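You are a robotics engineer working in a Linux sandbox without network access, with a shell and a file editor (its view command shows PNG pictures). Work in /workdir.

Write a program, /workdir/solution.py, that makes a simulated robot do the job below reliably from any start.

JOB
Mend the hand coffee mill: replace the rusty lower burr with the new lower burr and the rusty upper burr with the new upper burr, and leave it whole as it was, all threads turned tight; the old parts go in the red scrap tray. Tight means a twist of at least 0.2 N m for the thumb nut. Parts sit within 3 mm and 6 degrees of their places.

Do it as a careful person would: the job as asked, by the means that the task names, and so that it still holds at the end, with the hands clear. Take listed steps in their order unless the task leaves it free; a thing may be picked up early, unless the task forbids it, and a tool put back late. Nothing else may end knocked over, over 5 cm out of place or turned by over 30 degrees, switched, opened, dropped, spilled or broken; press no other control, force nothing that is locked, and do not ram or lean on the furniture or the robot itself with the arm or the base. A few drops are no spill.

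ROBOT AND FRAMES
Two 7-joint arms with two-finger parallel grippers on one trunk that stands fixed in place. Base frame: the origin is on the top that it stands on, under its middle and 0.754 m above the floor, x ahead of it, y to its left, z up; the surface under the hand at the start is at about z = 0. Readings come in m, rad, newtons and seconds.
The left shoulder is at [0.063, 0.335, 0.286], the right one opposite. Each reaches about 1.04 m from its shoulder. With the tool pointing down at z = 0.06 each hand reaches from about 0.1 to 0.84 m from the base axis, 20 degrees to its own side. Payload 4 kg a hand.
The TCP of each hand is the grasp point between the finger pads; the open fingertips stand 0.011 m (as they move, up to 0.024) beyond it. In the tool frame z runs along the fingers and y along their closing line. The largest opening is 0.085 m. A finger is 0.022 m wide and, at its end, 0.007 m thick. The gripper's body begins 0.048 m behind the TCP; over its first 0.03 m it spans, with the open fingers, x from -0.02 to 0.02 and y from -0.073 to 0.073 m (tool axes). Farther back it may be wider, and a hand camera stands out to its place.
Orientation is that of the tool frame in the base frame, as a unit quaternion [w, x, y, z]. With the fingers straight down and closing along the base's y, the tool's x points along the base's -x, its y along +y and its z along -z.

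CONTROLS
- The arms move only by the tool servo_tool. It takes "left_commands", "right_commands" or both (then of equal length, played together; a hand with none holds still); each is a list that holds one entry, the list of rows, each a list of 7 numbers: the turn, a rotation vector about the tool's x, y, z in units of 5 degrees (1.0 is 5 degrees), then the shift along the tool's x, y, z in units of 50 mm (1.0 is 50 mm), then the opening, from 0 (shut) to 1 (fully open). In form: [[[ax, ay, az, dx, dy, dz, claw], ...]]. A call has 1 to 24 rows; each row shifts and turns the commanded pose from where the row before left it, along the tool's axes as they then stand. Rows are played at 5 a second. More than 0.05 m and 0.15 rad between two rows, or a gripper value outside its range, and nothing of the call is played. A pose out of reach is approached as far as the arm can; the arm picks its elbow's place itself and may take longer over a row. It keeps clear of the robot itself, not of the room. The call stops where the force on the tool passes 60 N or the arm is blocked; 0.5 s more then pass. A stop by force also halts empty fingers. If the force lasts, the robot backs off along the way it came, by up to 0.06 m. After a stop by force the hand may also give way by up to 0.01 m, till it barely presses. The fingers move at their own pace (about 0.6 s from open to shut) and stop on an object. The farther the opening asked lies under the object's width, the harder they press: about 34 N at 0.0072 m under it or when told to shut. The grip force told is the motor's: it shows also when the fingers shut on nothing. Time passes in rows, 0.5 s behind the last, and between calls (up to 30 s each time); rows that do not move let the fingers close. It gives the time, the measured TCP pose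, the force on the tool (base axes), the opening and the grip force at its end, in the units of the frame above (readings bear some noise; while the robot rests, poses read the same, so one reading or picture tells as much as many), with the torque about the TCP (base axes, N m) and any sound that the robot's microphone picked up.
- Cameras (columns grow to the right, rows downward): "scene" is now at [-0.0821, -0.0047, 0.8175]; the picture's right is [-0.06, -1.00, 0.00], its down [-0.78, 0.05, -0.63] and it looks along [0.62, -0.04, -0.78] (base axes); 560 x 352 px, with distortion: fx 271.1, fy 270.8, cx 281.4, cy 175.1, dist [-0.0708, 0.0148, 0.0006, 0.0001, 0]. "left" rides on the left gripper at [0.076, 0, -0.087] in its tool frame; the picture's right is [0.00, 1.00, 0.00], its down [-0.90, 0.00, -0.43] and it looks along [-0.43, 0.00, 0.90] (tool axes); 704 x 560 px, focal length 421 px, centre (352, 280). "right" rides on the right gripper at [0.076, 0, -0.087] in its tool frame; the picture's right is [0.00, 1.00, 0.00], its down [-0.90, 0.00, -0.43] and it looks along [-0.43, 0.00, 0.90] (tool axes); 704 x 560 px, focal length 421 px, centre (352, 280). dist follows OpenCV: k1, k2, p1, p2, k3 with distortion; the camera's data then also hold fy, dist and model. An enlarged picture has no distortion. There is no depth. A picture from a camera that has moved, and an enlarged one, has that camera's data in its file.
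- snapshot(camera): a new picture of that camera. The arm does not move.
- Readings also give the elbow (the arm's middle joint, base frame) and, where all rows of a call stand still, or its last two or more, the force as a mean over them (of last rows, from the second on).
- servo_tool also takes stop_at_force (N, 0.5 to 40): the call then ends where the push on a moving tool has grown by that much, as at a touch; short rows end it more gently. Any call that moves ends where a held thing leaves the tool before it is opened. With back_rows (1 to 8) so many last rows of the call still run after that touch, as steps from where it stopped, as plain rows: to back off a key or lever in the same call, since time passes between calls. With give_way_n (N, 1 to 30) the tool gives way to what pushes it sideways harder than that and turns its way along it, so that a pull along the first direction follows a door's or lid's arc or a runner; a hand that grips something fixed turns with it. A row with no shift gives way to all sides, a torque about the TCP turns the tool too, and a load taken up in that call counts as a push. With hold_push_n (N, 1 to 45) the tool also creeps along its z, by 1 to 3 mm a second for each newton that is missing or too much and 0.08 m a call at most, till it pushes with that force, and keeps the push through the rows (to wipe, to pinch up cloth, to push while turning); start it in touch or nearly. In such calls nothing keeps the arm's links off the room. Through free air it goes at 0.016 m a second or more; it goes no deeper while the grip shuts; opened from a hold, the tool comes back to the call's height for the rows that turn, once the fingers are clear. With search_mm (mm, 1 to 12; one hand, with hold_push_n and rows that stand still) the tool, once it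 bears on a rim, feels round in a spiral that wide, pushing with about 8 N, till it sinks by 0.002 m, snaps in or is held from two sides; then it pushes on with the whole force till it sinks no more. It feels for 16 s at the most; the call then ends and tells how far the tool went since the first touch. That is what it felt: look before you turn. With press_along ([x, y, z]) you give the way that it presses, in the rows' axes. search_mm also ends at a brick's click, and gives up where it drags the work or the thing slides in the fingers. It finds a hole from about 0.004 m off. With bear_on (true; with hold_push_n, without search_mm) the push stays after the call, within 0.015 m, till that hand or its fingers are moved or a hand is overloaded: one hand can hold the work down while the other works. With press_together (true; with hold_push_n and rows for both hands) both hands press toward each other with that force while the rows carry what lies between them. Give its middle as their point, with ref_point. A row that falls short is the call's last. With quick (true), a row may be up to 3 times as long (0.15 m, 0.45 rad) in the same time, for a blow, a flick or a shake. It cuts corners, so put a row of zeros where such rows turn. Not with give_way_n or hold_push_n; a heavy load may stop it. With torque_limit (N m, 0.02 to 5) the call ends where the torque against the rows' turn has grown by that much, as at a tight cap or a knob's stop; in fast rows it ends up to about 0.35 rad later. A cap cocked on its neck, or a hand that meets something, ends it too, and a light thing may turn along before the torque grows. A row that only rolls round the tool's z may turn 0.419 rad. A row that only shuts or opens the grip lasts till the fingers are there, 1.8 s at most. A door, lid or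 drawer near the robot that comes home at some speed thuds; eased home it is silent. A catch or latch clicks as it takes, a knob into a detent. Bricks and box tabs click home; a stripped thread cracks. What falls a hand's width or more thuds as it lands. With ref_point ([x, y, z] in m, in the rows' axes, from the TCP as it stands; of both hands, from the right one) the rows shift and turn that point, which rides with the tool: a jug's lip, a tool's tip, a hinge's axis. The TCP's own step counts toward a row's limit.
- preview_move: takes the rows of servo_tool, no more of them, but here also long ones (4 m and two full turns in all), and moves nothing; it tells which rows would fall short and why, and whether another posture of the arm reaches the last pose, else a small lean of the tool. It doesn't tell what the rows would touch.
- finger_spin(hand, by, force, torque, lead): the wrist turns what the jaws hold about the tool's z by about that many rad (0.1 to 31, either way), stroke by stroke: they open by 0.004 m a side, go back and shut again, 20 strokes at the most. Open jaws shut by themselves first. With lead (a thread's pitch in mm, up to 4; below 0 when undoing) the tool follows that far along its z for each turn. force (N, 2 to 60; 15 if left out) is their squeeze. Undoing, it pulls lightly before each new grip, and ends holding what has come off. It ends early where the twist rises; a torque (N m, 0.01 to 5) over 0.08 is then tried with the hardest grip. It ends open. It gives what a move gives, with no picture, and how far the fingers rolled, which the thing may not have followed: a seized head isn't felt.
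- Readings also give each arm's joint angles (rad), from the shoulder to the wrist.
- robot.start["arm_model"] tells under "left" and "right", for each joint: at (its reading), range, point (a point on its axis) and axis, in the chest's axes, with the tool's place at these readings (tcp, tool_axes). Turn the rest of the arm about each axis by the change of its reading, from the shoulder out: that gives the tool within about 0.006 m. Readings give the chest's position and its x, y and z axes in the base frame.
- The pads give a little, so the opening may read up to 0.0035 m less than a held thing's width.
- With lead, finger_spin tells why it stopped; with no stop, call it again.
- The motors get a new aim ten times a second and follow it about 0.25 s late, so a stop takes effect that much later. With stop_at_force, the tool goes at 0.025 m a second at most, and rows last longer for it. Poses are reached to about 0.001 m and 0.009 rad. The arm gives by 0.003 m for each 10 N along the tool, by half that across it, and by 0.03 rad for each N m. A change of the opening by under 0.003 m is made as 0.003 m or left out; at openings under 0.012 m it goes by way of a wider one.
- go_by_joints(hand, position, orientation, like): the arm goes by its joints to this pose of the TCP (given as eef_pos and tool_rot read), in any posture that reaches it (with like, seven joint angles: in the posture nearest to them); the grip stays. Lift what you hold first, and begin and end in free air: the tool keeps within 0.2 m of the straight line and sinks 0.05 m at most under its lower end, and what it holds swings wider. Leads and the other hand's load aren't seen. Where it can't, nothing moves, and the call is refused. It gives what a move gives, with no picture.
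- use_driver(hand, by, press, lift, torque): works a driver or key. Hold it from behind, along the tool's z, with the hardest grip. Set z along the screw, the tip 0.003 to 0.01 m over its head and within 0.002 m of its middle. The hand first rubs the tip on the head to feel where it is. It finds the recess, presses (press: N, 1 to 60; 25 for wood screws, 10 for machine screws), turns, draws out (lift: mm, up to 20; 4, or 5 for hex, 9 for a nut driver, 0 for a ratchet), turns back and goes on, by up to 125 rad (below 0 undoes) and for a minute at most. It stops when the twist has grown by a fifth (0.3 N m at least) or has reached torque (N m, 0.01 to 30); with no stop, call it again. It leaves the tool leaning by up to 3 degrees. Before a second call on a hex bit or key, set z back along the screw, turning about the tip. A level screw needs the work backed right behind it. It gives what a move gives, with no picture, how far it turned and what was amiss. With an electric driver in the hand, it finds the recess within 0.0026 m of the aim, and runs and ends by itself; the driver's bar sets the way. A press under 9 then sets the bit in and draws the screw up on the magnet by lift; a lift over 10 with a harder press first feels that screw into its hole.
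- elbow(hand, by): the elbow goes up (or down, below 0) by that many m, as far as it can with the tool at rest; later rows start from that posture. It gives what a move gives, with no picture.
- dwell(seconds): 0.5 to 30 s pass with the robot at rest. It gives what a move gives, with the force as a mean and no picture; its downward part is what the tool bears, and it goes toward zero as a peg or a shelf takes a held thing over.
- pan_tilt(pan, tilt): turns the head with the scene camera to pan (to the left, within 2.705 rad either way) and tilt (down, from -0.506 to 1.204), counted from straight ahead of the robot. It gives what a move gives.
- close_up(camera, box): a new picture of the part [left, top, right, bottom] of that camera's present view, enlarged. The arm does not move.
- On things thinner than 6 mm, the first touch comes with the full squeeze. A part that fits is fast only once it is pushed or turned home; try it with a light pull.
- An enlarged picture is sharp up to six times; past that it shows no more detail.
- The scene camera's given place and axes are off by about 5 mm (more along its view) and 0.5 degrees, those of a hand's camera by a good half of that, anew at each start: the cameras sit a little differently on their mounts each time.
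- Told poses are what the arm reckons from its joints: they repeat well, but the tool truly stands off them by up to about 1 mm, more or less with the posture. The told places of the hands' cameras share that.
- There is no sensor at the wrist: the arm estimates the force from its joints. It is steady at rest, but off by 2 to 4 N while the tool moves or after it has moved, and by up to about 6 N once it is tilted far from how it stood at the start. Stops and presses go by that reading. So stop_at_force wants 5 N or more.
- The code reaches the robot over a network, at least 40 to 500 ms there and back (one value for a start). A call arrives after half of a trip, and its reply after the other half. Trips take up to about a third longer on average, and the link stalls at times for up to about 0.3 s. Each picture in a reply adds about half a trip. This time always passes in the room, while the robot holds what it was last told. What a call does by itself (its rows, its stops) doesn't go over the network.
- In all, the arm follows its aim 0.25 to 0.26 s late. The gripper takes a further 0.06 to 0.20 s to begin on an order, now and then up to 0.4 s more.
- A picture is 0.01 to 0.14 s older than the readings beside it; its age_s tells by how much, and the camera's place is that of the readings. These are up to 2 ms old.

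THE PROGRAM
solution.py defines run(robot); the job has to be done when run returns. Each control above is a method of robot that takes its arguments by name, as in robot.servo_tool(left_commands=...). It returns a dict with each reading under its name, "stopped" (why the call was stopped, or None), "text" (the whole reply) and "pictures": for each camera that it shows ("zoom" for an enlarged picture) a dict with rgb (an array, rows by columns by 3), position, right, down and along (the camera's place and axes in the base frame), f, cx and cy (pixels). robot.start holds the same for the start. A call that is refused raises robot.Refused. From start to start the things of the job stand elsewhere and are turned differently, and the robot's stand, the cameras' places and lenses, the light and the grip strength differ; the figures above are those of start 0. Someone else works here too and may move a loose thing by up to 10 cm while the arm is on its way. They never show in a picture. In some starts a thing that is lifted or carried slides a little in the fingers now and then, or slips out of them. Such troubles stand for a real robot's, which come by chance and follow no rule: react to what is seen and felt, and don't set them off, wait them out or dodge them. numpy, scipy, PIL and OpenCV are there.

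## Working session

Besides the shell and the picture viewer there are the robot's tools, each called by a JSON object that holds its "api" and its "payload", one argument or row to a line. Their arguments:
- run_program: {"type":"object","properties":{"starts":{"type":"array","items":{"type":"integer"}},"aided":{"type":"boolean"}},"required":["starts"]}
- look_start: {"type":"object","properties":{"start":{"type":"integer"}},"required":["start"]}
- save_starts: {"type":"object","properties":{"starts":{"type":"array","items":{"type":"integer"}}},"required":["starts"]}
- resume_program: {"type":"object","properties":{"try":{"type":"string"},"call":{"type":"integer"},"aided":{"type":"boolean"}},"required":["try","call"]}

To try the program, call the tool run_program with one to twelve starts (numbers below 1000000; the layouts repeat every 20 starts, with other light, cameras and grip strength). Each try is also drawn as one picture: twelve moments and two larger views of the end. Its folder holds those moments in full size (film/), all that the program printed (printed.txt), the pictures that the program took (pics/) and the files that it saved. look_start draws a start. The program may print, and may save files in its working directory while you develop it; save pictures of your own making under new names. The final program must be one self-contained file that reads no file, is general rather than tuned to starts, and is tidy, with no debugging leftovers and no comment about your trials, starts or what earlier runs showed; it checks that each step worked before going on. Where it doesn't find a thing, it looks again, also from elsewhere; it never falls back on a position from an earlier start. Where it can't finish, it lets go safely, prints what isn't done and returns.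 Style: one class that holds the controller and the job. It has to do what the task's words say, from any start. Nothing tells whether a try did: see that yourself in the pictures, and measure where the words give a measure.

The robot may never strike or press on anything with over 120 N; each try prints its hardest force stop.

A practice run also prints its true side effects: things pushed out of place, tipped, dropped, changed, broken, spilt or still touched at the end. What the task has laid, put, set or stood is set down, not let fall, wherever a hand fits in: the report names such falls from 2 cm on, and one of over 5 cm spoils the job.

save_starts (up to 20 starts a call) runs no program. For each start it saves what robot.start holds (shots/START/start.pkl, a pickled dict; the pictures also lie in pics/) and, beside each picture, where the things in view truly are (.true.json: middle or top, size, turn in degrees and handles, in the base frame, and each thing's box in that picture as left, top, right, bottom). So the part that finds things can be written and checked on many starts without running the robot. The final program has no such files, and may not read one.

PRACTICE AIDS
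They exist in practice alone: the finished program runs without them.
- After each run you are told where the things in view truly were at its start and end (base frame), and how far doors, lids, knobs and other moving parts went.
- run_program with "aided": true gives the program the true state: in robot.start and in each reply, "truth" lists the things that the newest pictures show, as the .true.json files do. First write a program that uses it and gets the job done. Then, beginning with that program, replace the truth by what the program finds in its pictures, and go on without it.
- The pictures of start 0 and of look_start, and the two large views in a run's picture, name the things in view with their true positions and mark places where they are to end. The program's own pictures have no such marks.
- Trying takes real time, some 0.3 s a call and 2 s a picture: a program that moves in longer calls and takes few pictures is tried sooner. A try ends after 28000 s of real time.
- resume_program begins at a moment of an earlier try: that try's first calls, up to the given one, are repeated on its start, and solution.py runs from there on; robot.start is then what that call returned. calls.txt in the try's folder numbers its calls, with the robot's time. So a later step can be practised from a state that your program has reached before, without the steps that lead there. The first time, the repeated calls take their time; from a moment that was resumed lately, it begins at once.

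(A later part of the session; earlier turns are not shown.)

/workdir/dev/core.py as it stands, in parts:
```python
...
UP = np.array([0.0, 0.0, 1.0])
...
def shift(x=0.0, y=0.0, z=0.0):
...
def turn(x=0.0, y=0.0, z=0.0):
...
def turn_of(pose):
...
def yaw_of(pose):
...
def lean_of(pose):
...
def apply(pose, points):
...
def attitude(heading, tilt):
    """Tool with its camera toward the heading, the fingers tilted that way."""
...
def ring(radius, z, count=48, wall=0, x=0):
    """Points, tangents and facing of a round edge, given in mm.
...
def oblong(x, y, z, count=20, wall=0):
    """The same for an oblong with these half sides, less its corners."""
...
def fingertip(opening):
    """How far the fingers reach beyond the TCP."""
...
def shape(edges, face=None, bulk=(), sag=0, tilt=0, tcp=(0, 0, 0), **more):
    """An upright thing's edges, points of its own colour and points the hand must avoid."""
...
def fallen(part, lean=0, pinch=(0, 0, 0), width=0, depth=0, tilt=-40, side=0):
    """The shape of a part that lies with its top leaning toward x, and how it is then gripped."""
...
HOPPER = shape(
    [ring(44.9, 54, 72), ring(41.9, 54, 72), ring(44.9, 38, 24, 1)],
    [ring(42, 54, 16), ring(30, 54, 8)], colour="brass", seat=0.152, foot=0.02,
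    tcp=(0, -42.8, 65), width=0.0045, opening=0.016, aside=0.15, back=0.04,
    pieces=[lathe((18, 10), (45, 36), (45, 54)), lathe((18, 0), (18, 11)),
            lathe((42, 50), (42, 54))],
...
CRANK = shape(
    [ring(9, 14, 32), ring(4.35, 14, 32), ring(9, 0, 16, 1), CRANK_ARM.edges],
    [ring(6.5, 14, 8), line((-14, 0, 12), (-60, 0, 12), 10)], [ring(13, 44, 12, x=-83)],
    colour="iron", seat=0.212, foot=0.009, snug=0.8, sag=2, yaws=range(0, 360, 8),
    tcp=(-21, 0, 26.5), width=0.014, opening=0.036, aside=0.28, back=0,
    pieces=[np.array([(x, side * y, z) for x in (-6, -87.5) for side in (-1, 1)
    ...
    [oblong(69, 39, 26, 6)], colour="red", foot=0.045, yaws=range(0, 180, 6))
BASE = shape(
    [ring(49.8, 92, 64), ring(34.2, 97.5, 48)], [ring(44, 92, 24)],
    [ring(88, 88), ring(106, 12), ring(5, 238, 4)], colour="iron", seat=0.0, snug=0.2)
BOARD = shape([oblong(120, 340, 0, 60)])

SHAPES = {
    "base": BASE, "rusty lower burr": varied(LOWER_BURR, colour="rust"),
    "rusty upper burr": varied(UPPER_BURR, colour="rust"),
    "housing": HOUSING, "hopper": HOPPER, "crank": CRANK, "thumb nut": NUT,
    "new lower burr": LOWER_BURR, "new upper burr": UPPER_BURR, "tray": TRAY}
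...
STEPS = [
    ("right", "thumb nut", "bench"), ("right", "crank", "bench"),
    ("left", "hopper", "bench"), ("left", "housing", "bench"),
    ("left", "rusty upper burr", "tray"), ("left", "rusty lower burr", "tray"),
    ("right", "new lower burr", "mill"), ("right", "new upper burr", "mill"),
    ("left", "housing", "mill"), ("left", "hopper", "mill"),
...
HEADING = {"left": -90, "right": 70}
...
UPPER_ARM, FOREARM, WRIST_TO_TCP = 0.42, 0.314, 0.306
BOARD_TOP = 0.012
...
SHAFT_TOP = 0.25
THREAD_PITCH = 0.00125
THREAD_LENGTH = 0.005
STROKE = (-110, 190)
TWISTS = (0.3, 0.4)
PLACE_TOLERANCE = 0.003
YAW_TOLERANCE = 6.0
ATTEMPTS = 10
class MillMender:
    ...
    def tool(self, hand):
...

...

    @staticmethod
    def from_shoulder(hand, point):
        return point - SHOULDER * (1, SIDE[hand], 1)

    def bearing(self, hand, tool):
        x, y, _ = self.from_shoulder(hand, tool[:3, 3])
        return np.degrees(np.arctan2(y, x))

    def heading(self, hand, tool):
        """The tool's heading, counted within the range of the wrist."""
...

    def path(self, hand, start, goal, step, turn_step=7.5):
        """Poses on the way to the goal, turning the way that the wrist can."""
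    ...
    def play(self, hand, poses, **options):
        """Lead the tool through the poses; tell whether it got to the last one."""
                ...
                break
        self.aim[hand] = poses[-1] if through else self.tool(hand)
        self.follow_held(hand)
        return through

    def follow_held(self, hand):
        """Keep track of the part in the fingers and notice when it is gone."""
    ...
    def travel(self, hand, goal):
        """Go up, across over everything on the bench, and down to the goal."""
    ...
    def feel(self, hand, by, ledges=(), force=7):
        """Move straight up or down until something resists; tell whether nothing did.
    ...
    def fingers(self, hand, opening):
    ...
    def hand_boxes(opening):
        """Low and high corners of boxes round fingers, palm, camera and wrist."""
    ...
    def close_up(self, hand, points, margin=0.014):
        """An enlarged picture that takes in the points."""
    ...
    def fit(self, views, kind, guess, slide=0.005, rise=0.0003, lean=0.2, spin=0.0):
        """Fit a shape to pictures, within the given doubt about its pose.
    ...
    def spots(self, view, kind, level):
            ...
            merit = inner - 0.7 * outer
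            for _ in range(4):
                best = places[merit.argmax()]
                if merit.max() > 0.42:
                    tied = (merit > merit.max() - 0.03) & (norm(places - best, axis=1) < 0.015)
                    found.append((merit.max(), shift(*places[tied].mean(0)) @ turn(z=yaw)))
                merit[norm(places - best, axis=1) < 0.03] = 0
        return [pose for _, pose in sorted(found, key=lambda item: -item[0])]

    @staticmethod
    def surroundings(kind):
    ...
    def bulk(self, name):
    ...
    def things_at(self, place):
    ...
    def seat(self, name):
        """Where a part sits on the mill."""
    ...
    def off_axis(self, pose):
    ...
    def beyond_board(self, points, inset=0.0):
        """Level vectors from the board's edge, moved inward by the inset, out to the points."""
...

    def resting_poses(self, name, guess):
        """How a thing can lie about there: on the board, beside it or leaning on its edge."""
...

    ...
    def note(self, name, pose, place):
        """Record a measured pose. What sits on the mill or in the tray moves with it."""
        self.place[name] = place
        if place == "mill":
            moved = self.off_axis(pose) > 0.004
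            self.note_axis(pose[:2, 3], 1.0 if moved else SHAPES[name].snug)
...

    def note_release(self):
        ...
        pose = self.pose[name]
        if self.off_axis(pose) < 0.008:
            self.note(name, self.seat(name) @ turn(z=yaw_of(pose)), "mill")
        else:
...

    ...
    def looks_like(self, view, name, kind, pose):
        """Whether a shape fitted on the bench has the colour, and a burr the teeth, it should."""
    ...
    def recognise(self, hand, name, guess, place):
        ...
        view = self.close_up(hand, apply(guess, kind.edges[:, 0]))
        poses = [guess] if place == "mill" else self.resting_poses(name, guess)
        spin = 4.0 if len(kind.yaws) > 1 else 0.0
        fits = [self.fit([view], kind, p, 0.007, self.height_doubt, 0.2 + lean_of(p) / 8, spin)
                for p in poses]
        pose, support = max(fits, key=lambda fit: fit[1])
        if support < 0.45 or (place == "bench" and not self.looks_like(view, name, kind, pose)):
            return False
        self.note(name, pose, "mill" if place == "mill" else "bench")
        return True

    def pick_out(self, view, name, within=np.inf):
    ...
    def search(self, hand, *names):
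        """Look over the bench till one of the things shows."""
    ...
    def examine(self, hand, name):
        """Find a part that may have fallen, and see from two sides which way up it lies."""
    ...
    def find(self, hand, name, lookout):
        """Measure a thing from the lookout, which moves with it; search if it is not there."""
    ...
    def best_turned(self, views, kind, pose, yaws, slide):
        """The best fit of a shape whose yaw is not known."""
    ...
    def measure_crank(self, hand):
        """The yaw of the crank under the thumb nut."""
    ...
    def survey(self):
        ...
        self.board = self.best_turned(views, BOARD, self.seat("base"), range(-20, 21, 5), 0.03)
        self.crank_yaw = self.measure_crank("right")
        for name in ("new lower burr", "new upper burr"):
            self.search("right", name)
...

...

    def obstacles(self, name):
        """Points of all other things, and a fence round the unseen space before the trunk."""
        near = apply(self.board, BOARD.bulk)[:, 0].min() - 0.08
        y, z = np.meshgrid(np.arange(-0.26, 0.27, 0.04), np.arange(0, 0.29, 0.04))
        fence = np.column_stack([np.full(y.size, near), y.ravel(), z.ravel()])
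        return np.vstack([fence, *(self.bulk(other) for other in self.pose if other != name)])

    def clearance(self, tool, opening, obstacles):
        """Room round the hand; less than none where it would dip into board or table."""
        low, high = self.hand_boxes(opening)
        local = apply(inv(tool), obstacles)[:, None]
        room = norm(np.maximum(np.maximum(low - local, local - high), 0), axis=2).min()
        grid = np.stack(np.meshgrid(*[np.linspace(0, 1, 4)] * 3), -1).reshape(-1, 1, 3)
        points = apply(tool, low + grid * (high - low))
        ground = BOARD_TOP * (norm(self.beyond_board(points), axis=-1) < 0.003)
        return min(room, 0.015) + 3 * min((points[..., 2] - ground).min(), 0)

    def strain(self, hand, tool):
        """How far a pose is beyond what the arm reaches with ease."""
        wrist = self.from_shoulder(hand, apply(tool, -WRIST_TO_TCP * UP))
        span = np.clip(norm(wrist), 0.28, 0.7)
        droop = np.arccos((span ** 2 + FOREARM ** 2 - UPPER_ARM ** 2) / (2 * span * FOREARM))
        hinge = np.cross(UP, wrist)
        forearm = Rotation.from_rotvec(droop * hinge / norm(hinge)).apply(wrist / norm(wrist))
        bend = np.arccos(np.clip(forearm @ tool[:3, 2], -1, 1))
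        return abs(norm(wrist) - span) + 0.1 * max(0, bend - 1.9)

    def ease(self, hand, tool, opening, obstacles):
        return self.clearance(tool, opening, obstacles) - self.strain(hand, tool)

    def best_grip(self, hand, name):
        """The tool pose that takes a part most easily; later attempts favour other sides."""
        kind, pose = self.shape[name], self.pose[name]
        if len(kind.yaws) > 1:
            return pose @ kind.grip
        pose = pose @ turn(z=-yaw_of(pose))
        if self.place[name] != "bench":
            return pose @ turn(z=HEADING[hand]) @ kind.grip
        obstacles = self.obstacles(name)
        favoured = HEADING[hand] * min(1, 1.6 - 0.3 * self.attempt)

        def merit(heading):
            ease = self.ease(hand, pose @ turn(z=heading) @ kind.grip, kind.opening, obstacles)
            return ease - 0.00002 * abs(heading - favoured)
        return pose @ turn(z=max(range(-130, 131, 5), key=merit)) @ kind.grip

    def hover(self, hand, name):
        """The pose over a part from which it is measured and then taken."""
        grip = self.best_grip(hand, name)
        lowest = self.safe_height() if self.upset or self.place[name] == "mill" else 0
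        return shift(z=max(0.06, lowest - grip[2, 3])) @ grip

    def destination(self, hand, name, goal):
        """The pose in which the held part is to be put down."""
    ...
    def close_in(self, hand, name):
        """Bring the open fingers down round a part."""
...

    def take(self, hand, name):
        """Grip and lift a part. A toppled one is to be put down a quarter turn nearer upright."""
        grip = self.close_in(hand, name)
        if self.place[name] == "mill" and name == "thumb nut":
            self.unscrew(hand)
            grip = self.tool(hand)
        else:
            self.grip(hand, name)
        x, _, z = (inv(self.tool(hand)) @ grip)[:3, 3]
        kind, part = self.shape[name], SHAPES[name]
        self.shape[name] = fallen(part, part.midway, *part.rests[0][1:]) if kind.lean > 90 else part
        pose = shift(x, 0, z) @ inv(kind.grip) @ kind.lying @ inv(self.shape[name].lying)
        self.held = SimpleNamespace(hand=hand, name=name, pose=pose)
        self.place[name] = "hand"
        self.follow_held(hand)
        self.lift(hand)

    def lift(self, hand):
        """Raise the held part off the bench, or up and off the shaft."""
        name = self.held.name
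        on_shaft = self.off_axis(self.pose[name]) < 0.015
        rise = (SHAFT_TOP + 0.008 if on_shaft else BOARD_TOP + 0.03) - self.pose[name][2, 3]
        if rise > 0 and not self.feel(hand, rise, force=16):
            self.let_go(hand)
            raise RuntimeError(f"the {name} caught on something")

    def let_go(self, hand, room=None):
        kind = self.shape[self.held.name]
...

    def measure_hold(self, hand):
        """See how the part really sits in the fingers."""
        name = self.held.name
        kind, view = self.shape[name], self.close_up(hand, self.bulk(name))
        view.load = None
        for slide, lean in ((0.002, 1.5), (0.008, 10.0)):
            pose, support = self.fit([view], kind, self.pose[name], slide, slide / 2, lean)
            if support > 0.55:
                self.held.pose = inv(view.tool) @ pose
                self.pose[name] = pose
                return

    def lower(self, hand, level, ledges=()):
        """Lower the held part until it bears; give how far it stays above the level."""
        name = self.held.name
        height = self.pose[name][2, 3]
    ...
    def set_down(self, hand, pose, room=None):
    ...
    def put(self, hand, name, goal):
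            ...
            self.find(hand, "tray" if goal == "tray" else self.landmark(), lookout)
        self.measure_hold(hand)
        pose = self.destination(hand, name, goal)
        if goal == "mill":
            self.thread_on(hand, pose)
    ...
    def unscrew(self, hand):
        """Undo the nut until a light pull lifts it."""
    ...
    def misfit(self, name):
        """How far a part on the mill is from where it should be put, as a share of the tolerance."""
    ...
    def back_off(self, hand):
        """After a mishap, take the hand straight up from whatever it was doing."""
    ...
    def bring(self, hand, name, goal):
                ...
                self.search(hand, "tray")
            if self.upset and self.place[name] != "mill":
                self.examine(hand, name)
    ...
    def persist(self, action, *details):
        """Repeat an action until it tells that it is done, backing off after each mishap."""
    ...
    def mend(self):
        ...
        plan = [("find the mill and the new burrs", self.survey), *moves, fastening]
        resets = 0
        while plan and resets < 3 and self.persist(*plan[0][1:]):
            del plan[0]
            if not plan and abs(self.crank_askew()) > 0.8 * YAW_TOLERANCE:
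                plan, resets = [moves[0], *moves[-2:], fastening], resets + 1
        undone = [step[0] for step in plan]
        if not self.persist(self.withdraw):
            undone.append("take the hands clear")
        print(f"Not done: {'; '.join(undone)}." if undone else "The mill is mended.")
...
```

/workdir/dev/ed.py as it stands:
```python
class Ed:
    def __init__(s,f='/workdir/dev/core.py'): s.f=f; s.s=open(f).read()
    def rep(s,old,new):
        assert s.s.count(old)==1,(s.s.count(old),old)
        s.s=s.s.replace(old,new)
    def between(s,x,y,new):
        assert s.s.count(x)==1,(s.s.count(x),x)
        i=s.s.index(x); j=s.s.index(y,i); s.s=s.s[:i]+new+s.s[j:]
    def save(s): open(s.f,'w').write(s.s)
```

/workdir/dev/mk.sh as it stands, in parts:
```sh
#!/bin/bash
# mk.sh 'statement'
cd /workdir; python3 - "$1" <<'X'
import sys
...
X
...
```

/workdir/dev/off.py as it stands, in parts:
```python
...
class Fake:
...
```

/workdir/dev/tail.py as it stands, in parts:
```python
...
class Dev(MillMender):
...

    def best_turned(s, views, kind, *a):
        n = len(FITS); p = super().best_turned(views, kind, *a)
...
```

```bash
cd /workdir/dev && cat > t1.py <<'X'
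from off import *
import re
s=Fake.start['arm_model']['right']; print(s['range'])
def model(hand,tool):
    wrist = m.from_shoulder(hand, apply(tool, -WRIST_TO_TCP * UP))
    span = np.clip(norm(wrist), 0.28, 0.7)
    droop = np.arccos((span ** 2 + FOREARM ** 2 - UPPER_ARM ** 2) / (2 * span * FOREARM))
    hinge = np.cross(UP, wrist)
    f = Rotation.from_rotvec(droop * hinge / norm(hinge)).apply(wrist / norm(wrist))@tool[:3,:3]
    return np.arctan2(f[1],f[0]),np.arccos(f[2]),norm(wrist)
rows={}
for f in glob.glob('/workdir/runs/01[3-7]*/log.txt'):
    for l in open(f):
        x=re.search(r' ([lr]) close_in.feel \[(.*?)\] h(\S+) .* w (\S+) j \[(.*?)\]',l)
        if x and 0.0735<float(x[4])<0.0770:
            hand={'l':'left','r':'right'}[x[1]]; p=np.array(x[2].split(),float)/1000; j=np.array(x[5].split(),float)
            rows[(hand,*np.round(p[:2]/0.02)*20,round(p[2],1),round(float(x[3])/5)*5)]=(j[4:],np.array(model(hand,shift(*p)@attitude(float(x[3]),50))),'reach' in l)
for k in sorted(rows): print(*k,*rows[k])
for h in range(0,131,15): print(h,np.array(model('right',shift(.458,-.253,.035)@attitude(h,50))))
X
python3 t1.py
```

```text
[[-3.05433, 3.05433], [-2.19911, 2.19911], [-3.05433, 3.05433], [0.03491, 2.53073], [-3.05433, 3.05433], [-2.04204, 2.04204], [-3.05433, 3.05433]]
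left 420.0 300.0 0.1 -90 [-0.7  1.   2.7] [-2.78  1.09  0.42] False
left 460.0 260.0 0.1 -90 [-0.8  0.9  2.6] [-2.73  1.06  0.42] False
left 480.0 260.0 0.1 -90 [-0.8  1.   2.5] [-2.68  1.08  0.44] False
left 480.0 300.0 0.1 -90 [-0.7  1.1  2.6] [-2.67  1.14  0.46] False
left 500.0 20.0 0.1 -90 [-0.9  0.6  2.2] [-2.41  0.91  0.45] False
left 500.0 20.0 0.2 -90 [-0.9  0.7  2.1] [-2.28  0.95  0.46] False
left 560.0 -20.0 0.1 -90 [-0.7  0.6  1.9] [-2.22  0.91  0.51] False
left 560.0 -20.0 0.2 -90 [-0.8  0.7  1.9] [-2.11  0.95  0.52] False
left 560.0 20.0 0.1 -90 [-0.8  0.7  2.1] [-2.28  0.96  0.5 ] False
left 560.0 20.0 0.2 -90 [-0.8  0.8  2. ] [-2.17  1.    0.51] False
right 460.0 -260.0 0.0 65 [-1.4  0.3  3.1] [-3.11  0.87  0.33] False
right 460.0 -260.0 0.1 60 [-1.6  0.7  3.1] [3.08 0.87 0.3 ] True
right 480.0 -180.0 0.0 90 [-0.9  0.8  2.6] [2.79 0.96 0.43] False
right 480.0 -160.0 0.0 125 [-0.5  1.2  2.5] [2.62 1.33 0.56] False
right 500.0 -260.0 0.0 60 [-1.5  0.5  3. ] [3.05 0.87 0.36] False
right 500.0 -220.0 0.0 60 [-1.8  1.   3.1] [3.1  0.86 0.35] False
right 520.0 -340.0 0.0 70 [-0.9  1.1  2.6] [2.79 0.97 0.44] False
right 520.0 -260.0 0.0 75 [-1.   0.7  2.6] [2.82 0.93 0.42] False
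right 520.0 -260.0 0.0 110 [-0.5  1.3  2.5] [2.62 1.32 0.56] False
right 520.0 -260.0 0.0 120 [-0.3  1.4  2.4] [2.63 1.44 0.59] False
right 520.0 -260.0 0.0 125 [-0.2  1.4  2.4] [2.64 1.5  0.61] False
right 520.0 -200.0 0.0 70 [-1.2  0.3  2.7] [2.94 0.86 0.39] False
right 540.0 -260.0 0.0 70 [-1.   0.5  2.5] [2.79 0.9  0.43] False
right 540.0 -220.0 0.0 80 [-0.9  0.7  2.5] [2.71 0.95 0.46] False
right 560.0 -340.0 0.0 70 [-0.8  1.   2.4] [2.64 1.   0.49] False
right 560.0 -240.0 0.0 85 [-0.8  0.8  2.4] [2.6  1.03 0.5 ] False
right 560.0 -220.0 0.0 80 [-0.9  0.7  2.4] [2.65 0.97 0.47] False
right 600.0 -300.0 0.0 70 [-0.8  0.7  2.3] [2.59 0.98 0.49] False
right 600.0 -260.0 0.0 70 [-0.8  0.6  2.3] [2.63 0.92 0.47] False
right 620.0 -240.0 0.0 70 [-0.8  0.6  2.3] [2.56 0.91 0.49] False
right 620.0 -180.0 0.0 65 [-0.7  0.7  1.8] [2.66 0.81 0.46] False
right 640.0 -240.0 0.0 35 [-0.3 -0.4  1.5] [3.02 0.78 0.39] False
right 660.0 -200.0 0.0 55 [-0.6  0.6  1.5] [2.67 0.75 0.46] False
right 660.0 -160.0 0.0 65 [-0.5  0.8  1.5] [2.51 0.79 0.5 ] False
right 680.0 -280.0 0.0 65 [-0.6  0.9  1.7] [2.42 0.92 0.54] False
right 680.0 -200.0 0.0 70 [-0.5  0.9  1.7] [2.4  0.89 0.54] False
right 700.0 -260.0 0.0 65 [-0.6  0.6  2. ] [2.32 0.93 0.57] False
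0 [3.   1.14 0.19]
15 [-3.1   1.18  0.18]
30 [-2.95  1.09  0.2 ]
45 [-2.91  0.98  0.25]
60 [-3.03  0.89  0.31]
75 [3.01 0.89 0.37]
90 [2.84 0.99 0.43]
105 [2.75 1.14 0.48]
120 [2.73 1.29 0.53]
```

```bash
cd /workdir/dev && cp core.py core_017.py && cat > e.py <<'X'
from ed import *
e=Ed()
# aim re-sync
e.rep('''        self.aim[hand] = poses[-1] if through else self.tool(hand)
''','''        miss = inv(poses[-1]) @ self.tool(hand)
        there = through and norm(miss[:3, 3]) < 0.003 and norm(turn_of(miss)) < 2
        self.aim[hand] = poses[-1] if there else self.tool(hand)
''')
# base geometry
e.rep('''BASE = shape(
    [ring(49.8, 92, 64), ring(34.2, 97.5, 48)], [ring(44, 92, 24)],
    [ring(88, 88), ring(106, 12), ring(5, 238, 4)], colour="iron", seat=0.0, snug=0.2)
''','''CASE = shape([oblong(68, 68, 88), oblong(75, 75, 8)])
BASE = shape(
    [ring(49.8, 92, 64), ring(34.2, 97.5, 48)], [ring(44, 92, 24)], [CASE.edges, ring(5, 238, 4)],
    colour="iron", seat=0.0, snug=0.2)
''')
e.rep('''        self.crank_yaw = self.measure_crank("right")
''','''        case = self.best_turned(views, CASE, self.seat("base"), range(-45, 45, 5), 0.003)
        self.pose["base"] = self.seat("base") @ turn(z=yaw_of(case))
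        self.crank_yaw = self.measure_crank("right")
''')
e.between('    def obstacles(self','    def ease(self','''    def obstacles(self, name):
        """Points of all other things, of the space under the mill's overhangs, which a hand
        cannot enter from above, and of a fence round the unseen space before the trunk."""
        near = apply(self.board, BOARD.bulk)[:, 0].min() - 0.08
        fence = [(near, y, 0.28) for y in np.arange(-0.26, 0.27, 0.04)]
        tall = np.vstack([fence, *(self.bulk(part)[::4] for part in self.things_at("mill"))])
        return np.vstack([*(tall * (1, 1, k) for k in np.arange(0.1, 1.05, 0.1)),
                          *(self.bulk(other)[::2] for other in self.pose if other != name)])

    def clearance(self, tool, opening, obstacles):
        """Room round the hand; less than none where it would cut into a thing, board or table."""
        low, high = self.hand_boxes(opening)
        x, y, z = apply(inv(tool), obstacles).T[:, None] - (low + high).T[:, :, None] / 2
        u, v, w = (high - low).T[:, :, None] / 2
        room = np.maximum(np.maximum(abs(x) - u, abs(y) - v), abs(z) - w).min()
        grid = np.stack(np.meshgrid(*[np.linspace(0, 1, 4)] * 3), -1).reshape(-1, 1, 3)
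        points = apply(tool, low + grid * (high - low))
        ground = BOARD_TOP * (norm(self.beyond_board(points), axis=-1) < 0.003)
        return min(room, 0.015) + 3 * min((points[..., 2] - ground).min(), 0)

    def strain(self, hand, tool):
        """How far a pose is beyond what the arm reaches with ease."""
        wrist = self.from_shoulder(hand, apply(tool, -WRIST_TO_TCP * UP))
        span = np.clip(norm(wrist), 0.28, 0.7)
        droop = np.arccos((span ** 2 + FOREARM ** 2 - UPPER_ARM ** 2) / (2 * span * FOREARM))
        hinge = np.cross(UP, wrist)
        forearm = Rotation.from_rotvec(droop * hinge / norm(hinge)).apply(wrist / norm(wrist))
        x, y, z = forearm @ tool[:3, :3]
        bend, roll = np.arctan2(np.hypot(x, y), z), abs(np.arctan2(y, x))
        return abs(norm(wrist) - span) + 0.1 * max(0, bend - 1.9, roll - 2.88)

''')
e.between('    def best_grip(self','    def hover(self','''    def best_grip(self, hand, name):
        """The tool pose that takes a part most easily; later attempts favour other sides.

        For a part that lies hemmed in it can be a makeshift: tilted or turned about.
        """
        kind, pose = self.shape[name], self.pose[name]
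        favoured = HEADING[hand] * min(1, 1.6 - 0.3 * self.attempt)
        if len(kind.yaws) > 1:
            grips = [(pose @ kind.grip, 0), (pose @ kind.grip @ turn(z=180), MAKESHIFT_COST)]
        else:
            grips = [(pose @ turn(z=yaw - yaw_of(pose)) @ kind.grip, 0.00002 * abs(yaw - favoured))
                     for yaw in (HEADING[hand], *range(-130, 131, 10))]
        if self.place[name] == "mill":
            return grips[0][0]
        pinch = shift(z=fingertip(kind.width) - 0.007)
        grips += [(shift(z=0.002) @ grip @ pinch @ turn(y=tilt) @ inv(pinch), cost + MAKESHIFT_COST)
                  for grip, cost in grips for tilt in (-25, 25)]
        obstacles = self.obstacles(name)
        merits = [self.ease(hand, grip, kind.opening, obstacles) - cost for grip, cost in grips]
        return grips[np.argmax(merits)][0]

''')
e.rep('''PLACE_TOLERANCE = 0.003
''','''MAKESHIFT_COST = 0.012
PLACE_TOLERANCE = 0.003
''')
e.between('    def take(self','    def lift(self','''    def take(self, hand, name):
        """Grip and lift a part. A toppled one is to be put down a quarter turn nearer upright,
        one in a makeshift grip as it lay, but where there is more room."""
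        kind, part = self.shape[name], SHAPES[name]
        grip = self.close_in(hand, name)
        hold = inv(grip) @ self.pose[name]
        if len(kind.yaws) == 1:
            hold = hold @ turn(z=yaw_of(inv(kind.grip @ hold)))
        if self.place[name] == "mill" and name == "thumb nut":
            self.unscrew(hand)
            grip = self.tool(hand)
        else:
            self.grip(hand, name)
        if norm(turn_of(kind.grip @ hold)) > 10:
            self.upset = True
        elif kind.lean > 90:
            self.shape[name] = fallen(part, part.midway, *part.rests[0][1:])
        else:
            self.shape[name] = part
        x, _, z = (inv(self.tool(hand)) @ grip)[:3, 3]
        pose = shift(x, 0, z) @ hold @ kind.lying @ inv(self.shape[name].lying)
        self.held = SimpleNamespace(hand=hand, name=name, pose=pose)
        self.place[name] = "hand"
        self.follow_held(hand)
        self.lift(hand)

''')
e.between('    def measure_hold(self','    def lower(self','''    def measure_hold(self, hand):
        """See how the part really sits in the fingers; tell whether that is about as it was."""
        name = self.held.name
        kind, before = self.shape[name], self.bulk(name)
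        view = self.close_up(hand, before)
        view.load = None
        for doubts in ((0.002, 0.001, 1.5), (0.008, 0.008, 10.0)):
            pose, support = self.fit([view], kind, self.pose[name], *doubts)
            if support > 0.55:
                self.held.pose = inv(view.tool) @ pose
                self.pose[name] = pose
                return norm(self.bulk(name) - before, axis=1).max() < 0.006
        return False

''')
e.rep('''        for _ in range(4):
            if self.lower(hand, pose[2, 3], ledges) < 0.004:
                self.let_go(hand)
                return
            down = self.aim[hand][:3, :3].T @ -UP
            self.play(hand, [self.aim[hand]] * 3,
                      hold_push_n=6, search_mm=4, press_along=down.tolist())
            self.aim[hand] = self.tool(hand)
''','''        for catches in range(5):
            if self.lower(hand, pose[2, 3], ledges) < 0.004:
                self.let_go(hand)
                return
            if catches:
                down = self.aim[hand][:3, :3].T @ -UP
                self.play(hand, [self.aim[hand]] * 3,
                          hold_push_n=6, search_mm=4, press_along=down.tolist())
                self.aim[hand] = self.tool(hand)
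            else:
                self.measure_hold(hand)
''')
e.rep('''        self.measure_hold(hand)
        pose = self.destination(hand, name, goal)
''','''        if not self.measure_hold(hand) and goal == "mill" and self.attempt < ATTEMPTS / 2:
            raise RuntimeError(f"the {name} has shifted in the fingers")
        pose = self.destination(hand, name, goal)
''')
e.rep("        if self.off_axis(pose) < 0.008:\n            self.note(name, self.seat","        if self.off_axis(pose) < ON_SHAFT:\n            self.note(name, self.seat")
e.rep("self.off_axis(self.pose[name]) < 0.015","self.off_axis(self.pose[name]) < ON_SHAFT")
e.rep("THREAD_PITCH = 0.00125\n","ON_SHAFT = 0.02\nTHREAD_PITCH = 0.00125\n")
e.rep('''            if self.upset and self.place[name] != "mill":''','''            if self.upset and (self.place[name] != "mill" or self.attempt % 4 == 3):''')
# cocked hopper
e.rep('''        if place == "mill":
            moved =''','''        if place == "mill" and lean_of(pose) < 10:
            moved =''')
e.rep('''    def resting_poses(self''','''    @staticmethod
    def seated_poses(name, guess):
        """How a part can sit on the mill: upright, and the hopper also cocked in the housing."""
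        cocked = shift(z=0.0345) @ turn(y=26) @ shift(z=-0.027)
        yaws = range(0, 360, 20) if name == "hopper" else ()
        return [guess, *(guess @ turn(z=yaw) @ cocked @ turn(z=-yaw) for yaw in yaws)]

    def resting_poses(self''')
e.rep('''        poses = [guess] if place == "mill" else self.resting_poses(name, guess)
''','''        poses = (self.seated_poses if place == "mill" else self.resting_poses)(name, guess)
''')
e.between('        resets = 0\n','        undone =','''        resets = 0
        while plan and resets < 3 and self.persist(*plan[0][1:]):
            del plan[0]
            if not plan and self.misfit("hopper") > 1:
                plan, resets = [*moves[:2], *moves[-3:], fastening], resets + 1
            elif not plan and self.misfit("crank") > 0.8:
                plan, resets = [moves[0], *moves[-2:], fastening], resets + 1
''')
e.save()
X
python3 e.py; cat > t1.py <<'X'
from off import *
ims=[]
for d in ('017_start58','017_start55'):
    r=Run(d)
    f=[f for f in r.fits if f[1]=='board' and len(f[0])==2][0]
    vs=[r.view(n) for n in f[0]]
    vars(m).update(pickle.loads(r.states[sorted(k for k in r.states if k!='lies')[1]]))
    for half in (62,64,66,68,70):
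        print(half,[round(m.fit(vs,shape([oblong(half,half,z)]),m.seat('base'),0.001,spin=2)[1],2) for z in (80,84,86,88,90)])
    print([round(m.fit(vs,shape([oblong(75,75,z)]),m.seat('base'),0.001,spin=2)[1],2) for z in (0,4,8,10,12)])
    fits=[m.fit(vs,CASE,m.seat('base')@turn(z=y),0.003,spin=5) for y in range(-45,45,5)]
    print([(round(yaw_of(p)),round(s,2)) for p,s in fits])
    p=max(fits,key=lambda f:f[1])[0]
    ims+=[draw(v,[(CASE,p)]) for v in vs]
r=Run('017_start55'); v=r.view(274); v.load=None
f=[f for f in r.fits if f[0]==[274]][0]
p,s=m.fit([v],HOPPER,f[2],0.008,0.008,10); print(apply(p,0.027*UP)*1000,lean_of(p),s); ims.append(draw(v,[(HOPPER,p)]))
r=Run('017_start58')
for n in (445,452,460):
    v=r.view(n); f=[f for f in r.fits if f[0]==[n]][0]; t=time.time()
    fits=[m.fit([v],HOPPER,p,0.007,0.0008,0.2+lean_of(p)/8) for p in m.seated_poses('hopper',f[2])]
    p,s=max(fits,key=lambda f:f[1]); print(n,apply(p,0.027*UP)*1000,lean_of(p),s,fits[0][1],time.time()-t); ims.append(draw(v,[(HOPPER,p)]))
sheet(ims,4,0.7)
X
python3 t1.py
```

```text
62 [0.37, 0.4, 0.42, 0.42, 0.41]
64 [0.43, 0.46, 0.48, 0.47, 0.43]
66 [0.41, 0.35, 0.33, 0.37, 0.4]
68 [0.37, 0.35, 0.35, 0.4, 0.41]
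70 [0.28, 0.32, 0.33, 0.31, 0.3]
[0.28, 0.27, 0.29, 0.28, 0.29]
[(-42, 0.25), (-37, 0.27), (-29, 0.26), (-26, 0.27), (-26, 0.3), (-13, 0.27), (0, 0.28), (-2, 0.29), (1, 0.31), (1, 0.31), (0, 0.34), (3, 0.29), (5, 0.29), (15, 0.3), (20, 0.27), (24, 0.27), (27, 0.26), (42, 0.27)]
62 [0.36, 0.35, 0.38, 0.37, 0.4]
64 [0.51, 0.51, 0.46, 0.44, 0.4]
66 [0.42, 0.41, 0.4, 0.39, 0.38]
68 [0.42, 0.42, 0.4, 0.4, 0.35]
70 [0.41, 0.39, 0.43, 0.48, 0.49]
[0.32, 0.3, 0.37, 0.38, 0.37]
[(-44, 0.26), (-36, 0.26), (-30, 0.29), (-22, 0.29), (-19, 0.28), (-21, 0.31), (-8, 0.29), (0, 0.33), (0, 0.33), (0, 0.33), (0, 0.34), (0, 0.33), (10, 0.28), (12, 0.27), (29, 0.28), (29, 0.28), (31, 0.28), (35, 0.26)]
[544.43  12.78 307.93] 8.491544834041406 0.32894991317577205
445 [503.55  19.31 198.24] 26.06651343750836 0.8987906950529646 0.36523036811729803 0.46149182319641113
452 [503.39  19.93 198.82] 26.053019470465433 0.898991214893487 0.44318219036227974 0.6009576320648193
460 [503.33  18.9  198.7 ] 25.040392841936455 0.930227735287123 0.5162500567567955 0.567488431930542
```

View /tmp/a.png

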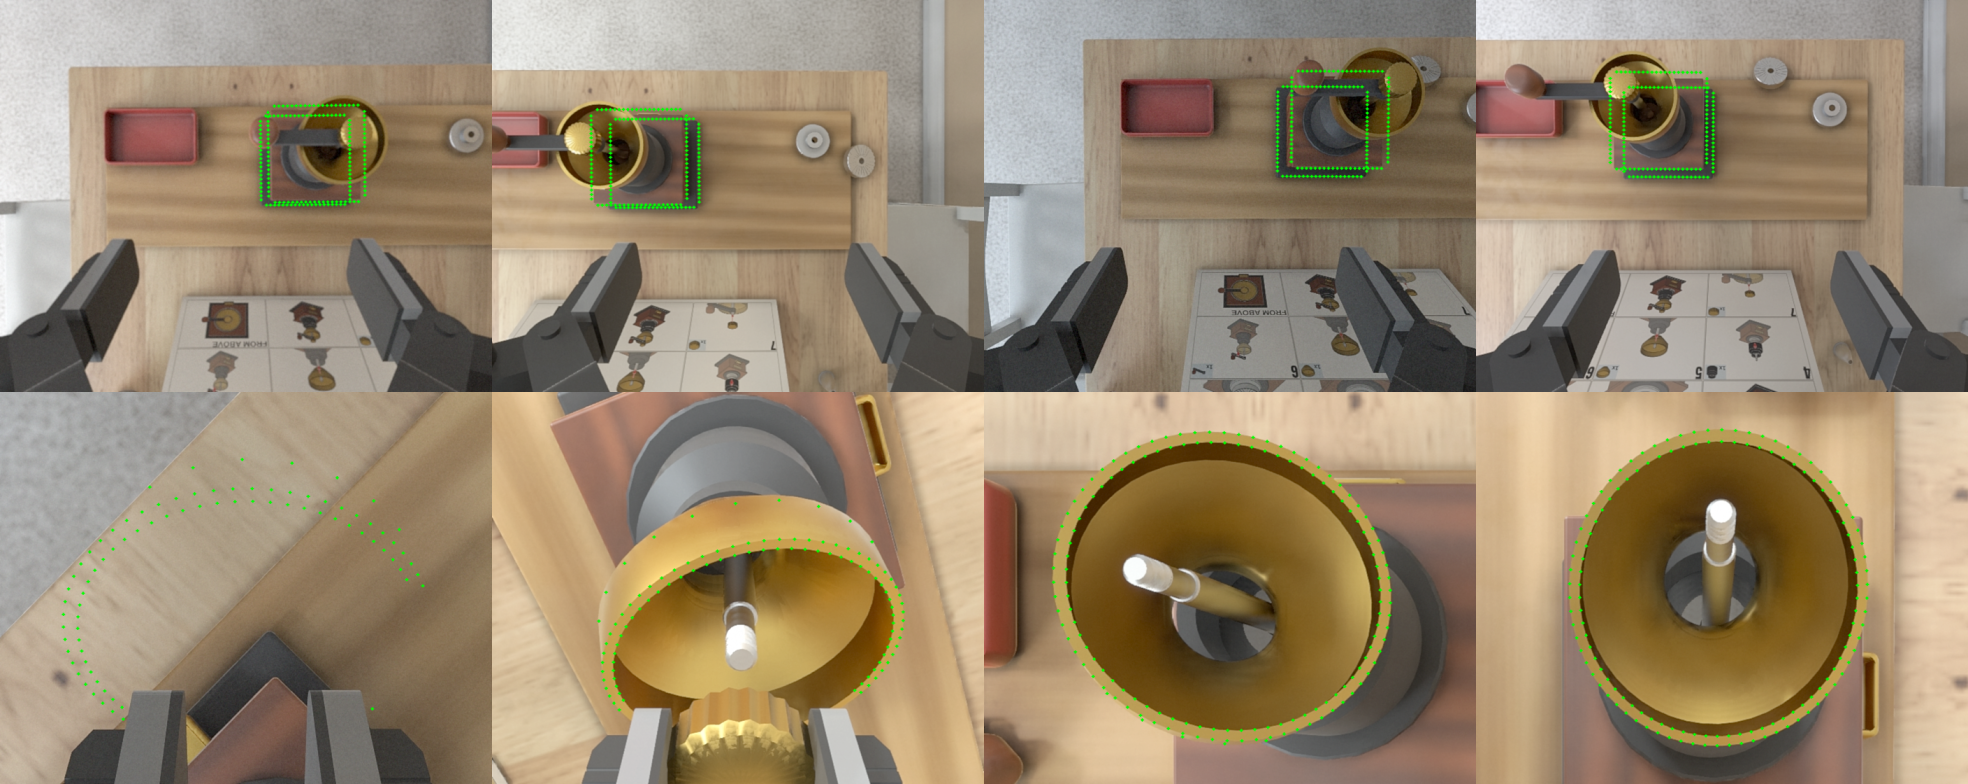

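```bash
cd /workdir/dev && cat > e.py <<'X'
from ed import *
e=Ed()
e.rep('''CASE = shape([oblong(68, 68, 88), oblong(75, 75, 8)])''','''CASE = shape([oblong(64, 64, 85, 30)])''')
e.rep('''[ring(44, 92, 24)], [CASE.edges, ring(5, 238, 4)],
    colour''','''[ring(44, 92, 24)],
    [CASE.edges, oblong(75, 75, 10, 30), ring(5, 238, 8)], colour''')
e.rep('''        if support < 0.45 or (place == "bench" and not self.looks_like(view, name, kind, pose)):
            return False
''','''        if support < (0.68 if place == "mill" and lean_of(pose) > 10 else 0.45):
            return False
        if place == "bench" and not self.looks_like(view, name, kind, pose):
            return False
''')
e.save()
X
python3 e.py; ls ../runs/017_start55/pics | wc -l; cat > t1.py <<'X'
from off import *
for d in sorted(glob.glob('/workdir/runs/01[37]*')):
    r=Run(os.path.basename(d))
    if len(r.file)!=len(r.views)-1: continue
    f=[f for f in r.fits if f[1]=='board' and len(f[0])==2][0]
    vs=[r.view(n) for n in f[0]]
    vars(m).update(pickle.loads(r.states[sorted(k for k in r.states if k!='lies')[1]]))
    fits=[m.fit(vs,CASE,m.seat('base')@turn(z=y),0.003,spin=5) for y in range(-45,45,5)]
    p,s=max(fits,key=lambda f:f[1]); out=[]
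    for f in [f for f in r.fits if f[1]=='hopper' and len(f[3])==4 and abs(f[2][2,3]-0.164)<0.002]:
        v=r.view(f[0][0])
        fits2=[m.fit([v],HOPPER,p,0.007,f[3][1],0.2+lean_of(p)/8)[1] for p in m.seated_poses('hopper',f[2])]
        out.append((fits2[0],max(fits2[1:])))
    out=np.array(out)
    print(d[-11:],'case %.1f %.2f else %.2f'%(yaw_of(p),s,max(s for p,s in fits if abs(yaw_of(p))>6)),'upright min %.2f cocked max %.2f margin %.2f'%(out[:,0].min(),out[:,1].max(),(out[:,0]-out[:,1]).min()),flush=True)
X
cat > t2.py <<'X'
from off import *
rng=np.random.default_rng(0)
for d in ('017_start40','017_start57'):
    r=Run(d); ks=sorted(k for k in r.states if k!='lies')
    for i,(hand,name,goal) in enumerate(STEPS):
        if goal!='mill': continue
        vars(m).update(pickle.loads(r.states[ks[i+1]])); kind=SHAPES[name]; p0=m.pose[name].copy(); m.attempt=0
        def go():
            g=m.best_grip(hand,name); hold=inv(g)@m.pose[name]
            if len(kind.yaws)==1: hold=hold@turn(z=yaw_of(inv(kind.grip@hold)))
            return g,norm(turn_of(kind.grip@hold))>10,m.clearance(g,kind.opening,m.obstacles(name)),m.strain(hand,g)
        t=time.time(); g,mk,c,s=go(); t=time.time()-t; res=[]
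        others=[Delaunay(m.bulk(o)[:,:2]) for o in m.pose if o!=name and o!='crank']
        while len(res)<40:
            a=rng.uniform(0,6.3); m.pose[name]=shift(*rng.uniform(0.03,0.1)*np.array([np.cos(a),np.sin(a)]))@p0@turn(z=rng.uniform(-180,180))
            b=m.bulk(name); b=b+0.004*(b-b.mean(0))/norm(b-b.mean(0),axis=1,keepdims=True)
            if norm(m.beyond_board(m.bulk(name).mean(0),0.01))>0 or any((o.find_simplex(b[:,:2])>=0).any() for o in others): continue
            res.append(go()[1:])
        res=np.array(res)
        print(d,name,p0[:2,3]*1000,'h%.0f'%m.heading(hand,g),mk,'c%.1f s%.1f'%(c*1e3,s*1e3),'%.2fs'%t,'| makeshift',int(res[:,0].sum()),'clear',np.sort(res[:,1])[:5]*1e3,'strain',np.sort(res[:,2])[-3:]*1e3,flush=True)
X
export OMP_NUM_THREADS=1; python3 t1.py > /tmp/o1 & python3 t2.py; wait; cat /tmp/o1
```

```text
768
017_start40 new lower burr [ 486.08 -175.27] h90 False c15.0 s0.0 0.04s | makeshift 0 clear [-0.38  1.09  1.11  2.1   4.08] strain [0.   1.08 1.09]
017_start40 new upper burr [ 545.14 -250.58] h70 False c15.0 s0.0 0.05s | makeshift 0 clear [15. 15. 15. 15. 15.] strain [0. 0. 0.]
017_start40 housing [424.59 299.79] h-90 False c15.0 s0.0 0.05s | makeshift 0 clear [15. 15. 15. 15. 15.] strain [0.   0.   0.14]
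017_start40 hopper [424.39 189.74] h-90 False c15.0 s0.0 0.06s | makeshift 0 clear [14.64 14.7  15.   15.   15.  ] strain [0. 0. 0.]
017_start40 crank [ 383.62 -260.66] h-90 False c15.0 s0.0 0.01s | makeshift 3 clear [15. 15. 15. 15. 15.] strain [0. 0. 0.]
017_start40 thumb nut [ 404.64 -110.45] h70 False c15.0 s0.0 0.07s | makeshift 0 clear [-2.18  0.3  10.21 10.95 12.3 ] strain [0. 0. 0.]
017_start57 new lower burr [ 674.48 -191.96] h69 False c15.0 s0.0 0.05s | makeshift 8 clear [-5.59 -0.66 -0.42  2.33  2.95] strain [0.   0.   0.26]
017_start57 new upper burr [ 594.67 -302.64] h70 False c15.0 s0.0 0.05s | makeshift 1 clear [ 2.14  3.99  6.72 11.37 12.55] strain [0.   0.   0.24]
017_start57 housing [476.15 249.67] h-90 False c15.0 s0.0 0.05s | makeshift 0 clear [15. 15. 15. 15. 15.] strain [0. 0. 0.]
017_start57 hopper [475.92 139.75] h-90 False c15.0 s0.0 0.06s | makeshift 0 clear [14.65 15.   15.   15.   15.  ] strain [0. 0. 0.]
017_start57 crank [ 474.32 -310.92] h-90 False c15.0 s0.0 0.01s | makeshift 2 clear [15. 15. 15. 15. 15.] strain [0.   5.12 6.64]
017_start57 thumb nut [ 455.72 -161.54] h70 False c15.0 s0.0 0.07s | makeshift 1 clear [ 4.38 11.58 13.45 14.05 14.69] strain [0. 0. 0.]
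013_start10 case -0.5 0.51 else 0.31 upright min 0.80 cocked max 0.70 margin 0.17
013_start11 case -0.1 0.46 else 0.31 upright min 0.77 cocked max 0.68 margin 0.15
013_start12 case 0.3 0.46 else 0.31 upright min 0.78 cocked max 0.69 margin 0.18
013_start16 case 0.2 0.48 else 0.29 upright min 0.80 cocked max 0.69 margin 0.18
/013_start2 case -1.2 0.49 else 0.28 upright min 0.79 cocked max 0.70 margin 0.18
/013_start3 case -0.2 0.56 else 0.33 upright min 0.81 cocked max 0.53 margin 0.29
/013_start4 case -0.4 0.48 else 0.31 upright min 0.84 cocked max 0.59 margin 0.29
/013_start5 case -0.1 0.60 else 0.31 upright min 0.80 cocked max 0.71 margin 0.18
/013_start6 case -0.6 0.57 else 0.33 upright min 0.82 cocked max 0.71 margin 0.21
/013_start7 case 0.2 0.60 else 0.31 upright min 0.80 cocked max 0.70 margin 0.18
/013_start8 case -0.1 0.58 else 0.31 upright min 0.85 cocked max 0.71 margin 0.22
/013_start9 case -0.4 0.54 else 0.33 upright min 0.78 cocked max 0.70 margin 0.20
/017_start3 case -0.2 0.57 else 0.35 upright min 0.80 cocked max 0.55 margin 0.29
/017_start4 case 0.0 0.47 else 0.33 upright min 0.83 cocked max 0.70 margin 0.22
017_start40 case -0.3 0.49 else 0.33 upright min 0.79 cocked max 0.69 margin 0.19
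017_start41 case -0.5 0.50 else 0.31 upright min 0.74 cocked max 0.69 margin 0.14
017_start42 case 0.3 0.61 else 0.34 upright min 0.84 cocked max 0.69 margin 0.24
017_start53 case 0.1 0.48 else 0.34 upright min 0.76 cocked max 0.69 margin 0.13
017_start55 case -0.4 0.51 else 0.35 upright min 0.36 cocked max 0.54 margin -0.04
017_start57 case 0.2 0.52 else 0.33 upright min 0.78 cocked max 0.70 margin 0.13
017_start58 case -0.3 0.47 else 0.31 upright min 0.28 cocked max 0.93 margin -0.55
017_start59 case 0.1 0.52 else 0.31 upright min 0.77 cocked max 0.70 margin 0.19
/017_start6 case -0.5 0.55 else 0.33 upright min 0.82 cocked max 0.71 margin 0.22
/017_start7 case 0.2 0.61 else 0.32 upright min 0.81 cocked max 0.71 margin 0.17
```

```bash
cd /workdir/dev && cat > e.py <<'X'
from ed import *
e=Ed()
e.rep('''        pose, support = max(fits, key=lambda fit: fit[1])
        if support < (0.68 if place == "mill" and lean_of(pose) > 10 else 0.45):
            return False
        if place == "bench" and not self.looks_like(view, name, kind, pose):
            return False
''','''        if place == "mill":
            fits[1:] = [fit for fit in fits[1:] if fit[1] > 0.75]
        pose, support = max(fits, key=lambda fit: fit[1])
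        if support < 0.45 or (place == "bench" and not self.looks_like(view, name, kind, pose)):
            return False
''')
e.save()
t=Ed('/workdir/dev/tail.py')
t.rep('''    def best_turned(s,''','''    def rig(s, hand, name, goal, action):
        try:
            action()
        except (RuntimeError, s.robot.Refused) as error:
            print("ABUSE FAILED", error)
        s.mishap = s.upset = True
        print("RECOVERED", name, s.persist(s.bring, hand, name, goal), s.true(name))

    def torture2(s):
        rng = np.random.default_rng(int(s.robot.start["pictures"]["scene"]["rgb"].sum()))
        s.persist(s.survey)

        def makeshift():
            globals().update(MAKESHIFT_COST=-0.001)
            s.attempt = int(rng.integers(0, 8))
            try:
                s.find(hand, name, lambda: s.hover(hand, name))
                s.take(hand, name)
            finally:
                globals().update(MAKESHIFT_COST=0.012)
            print("MAKESHIFT", name, s.upset, P(s.tool(hand)))

        def by_mill():
            s.take(hand, name)
            a = rng.uniform(-0.04, 0.04)
            s.set_down(hand, shift(*s.pose["base"][:3, 3] + (a, -0.102, 0)) @ turn(z=-90))

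        def invert():
            s.abuse(hand, name, "side", rng)
            s.back_off(hand)
            s.examine(hand, name)
            kind = s.shape[name]
            if kind.lean != 80:
                return
            side = 90 if kind.lying[1, 0] > 0 else -90
            s.shape[name], s.upset = fallen(CRANK, 80, (-83, 0, 32), 26, 6.5, 45, side), True
            s.opening[hand] = 0.04
            s.take(hand, name)
            s.shape[name] = fallen(CRANK, 175, (-83, 0, 32), 26, 6.5, -50, side)
            s.held.pose = s.held.pose @ inv(s.shape[name].lying)
            s.put(hand, name, "bench")

        def cock():
            s.fingers(hand, 0.004)
            a = rng.uniform(0, 6.3)
            s.travel(hand, shift(*s.seat(name)[:3, 3] + (0.044 * np.cos(a), 0.044 * np.sin(a), 0.09)) @ attitude(-90, 0))
            s.feel(hand, -0.026, force=5)

        hand, name = "right", "thumb nut"
        s.persist(s.bring, hand, name, "bench")
        s.rig(hand, name, "bench", by_mill)
        s.rig(hand, name, "bench", lambda: s.take(hand, name))
        s.rig(hand, name, "bench", makeshift)
        name = "crank"
        s.persist(s.bring, hand, name, "bench")
        s.rig(hand, name, "bench", makeshift)
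        s.rig(hand, name, "bench", invert)
        hand, name = "left", "hopper"
        s.persist(s.bring, hand, name, "mill")
        s.rig(hand, name, "mill", cock)
        s.persist(s.bring, hand, name, "bench")
        s.rig(hand, name, "bench", makeshift)
        hand, name = "right", "new lower burr"
        s.persist(s.bring, hand, name, "bench")
        s.rig(hand, name, "bench", makeshift)
        s.rig(hand, name, "bench", lambda: s.abuse(hand, name, "flip", rng))

    def best_turned(s,''')
t.save()
X
python3 e.py; cd ..; dev/mk.sh 'globals().update(ATTEMPTS=5); m.torture2()'
```

```text
(no output)
```

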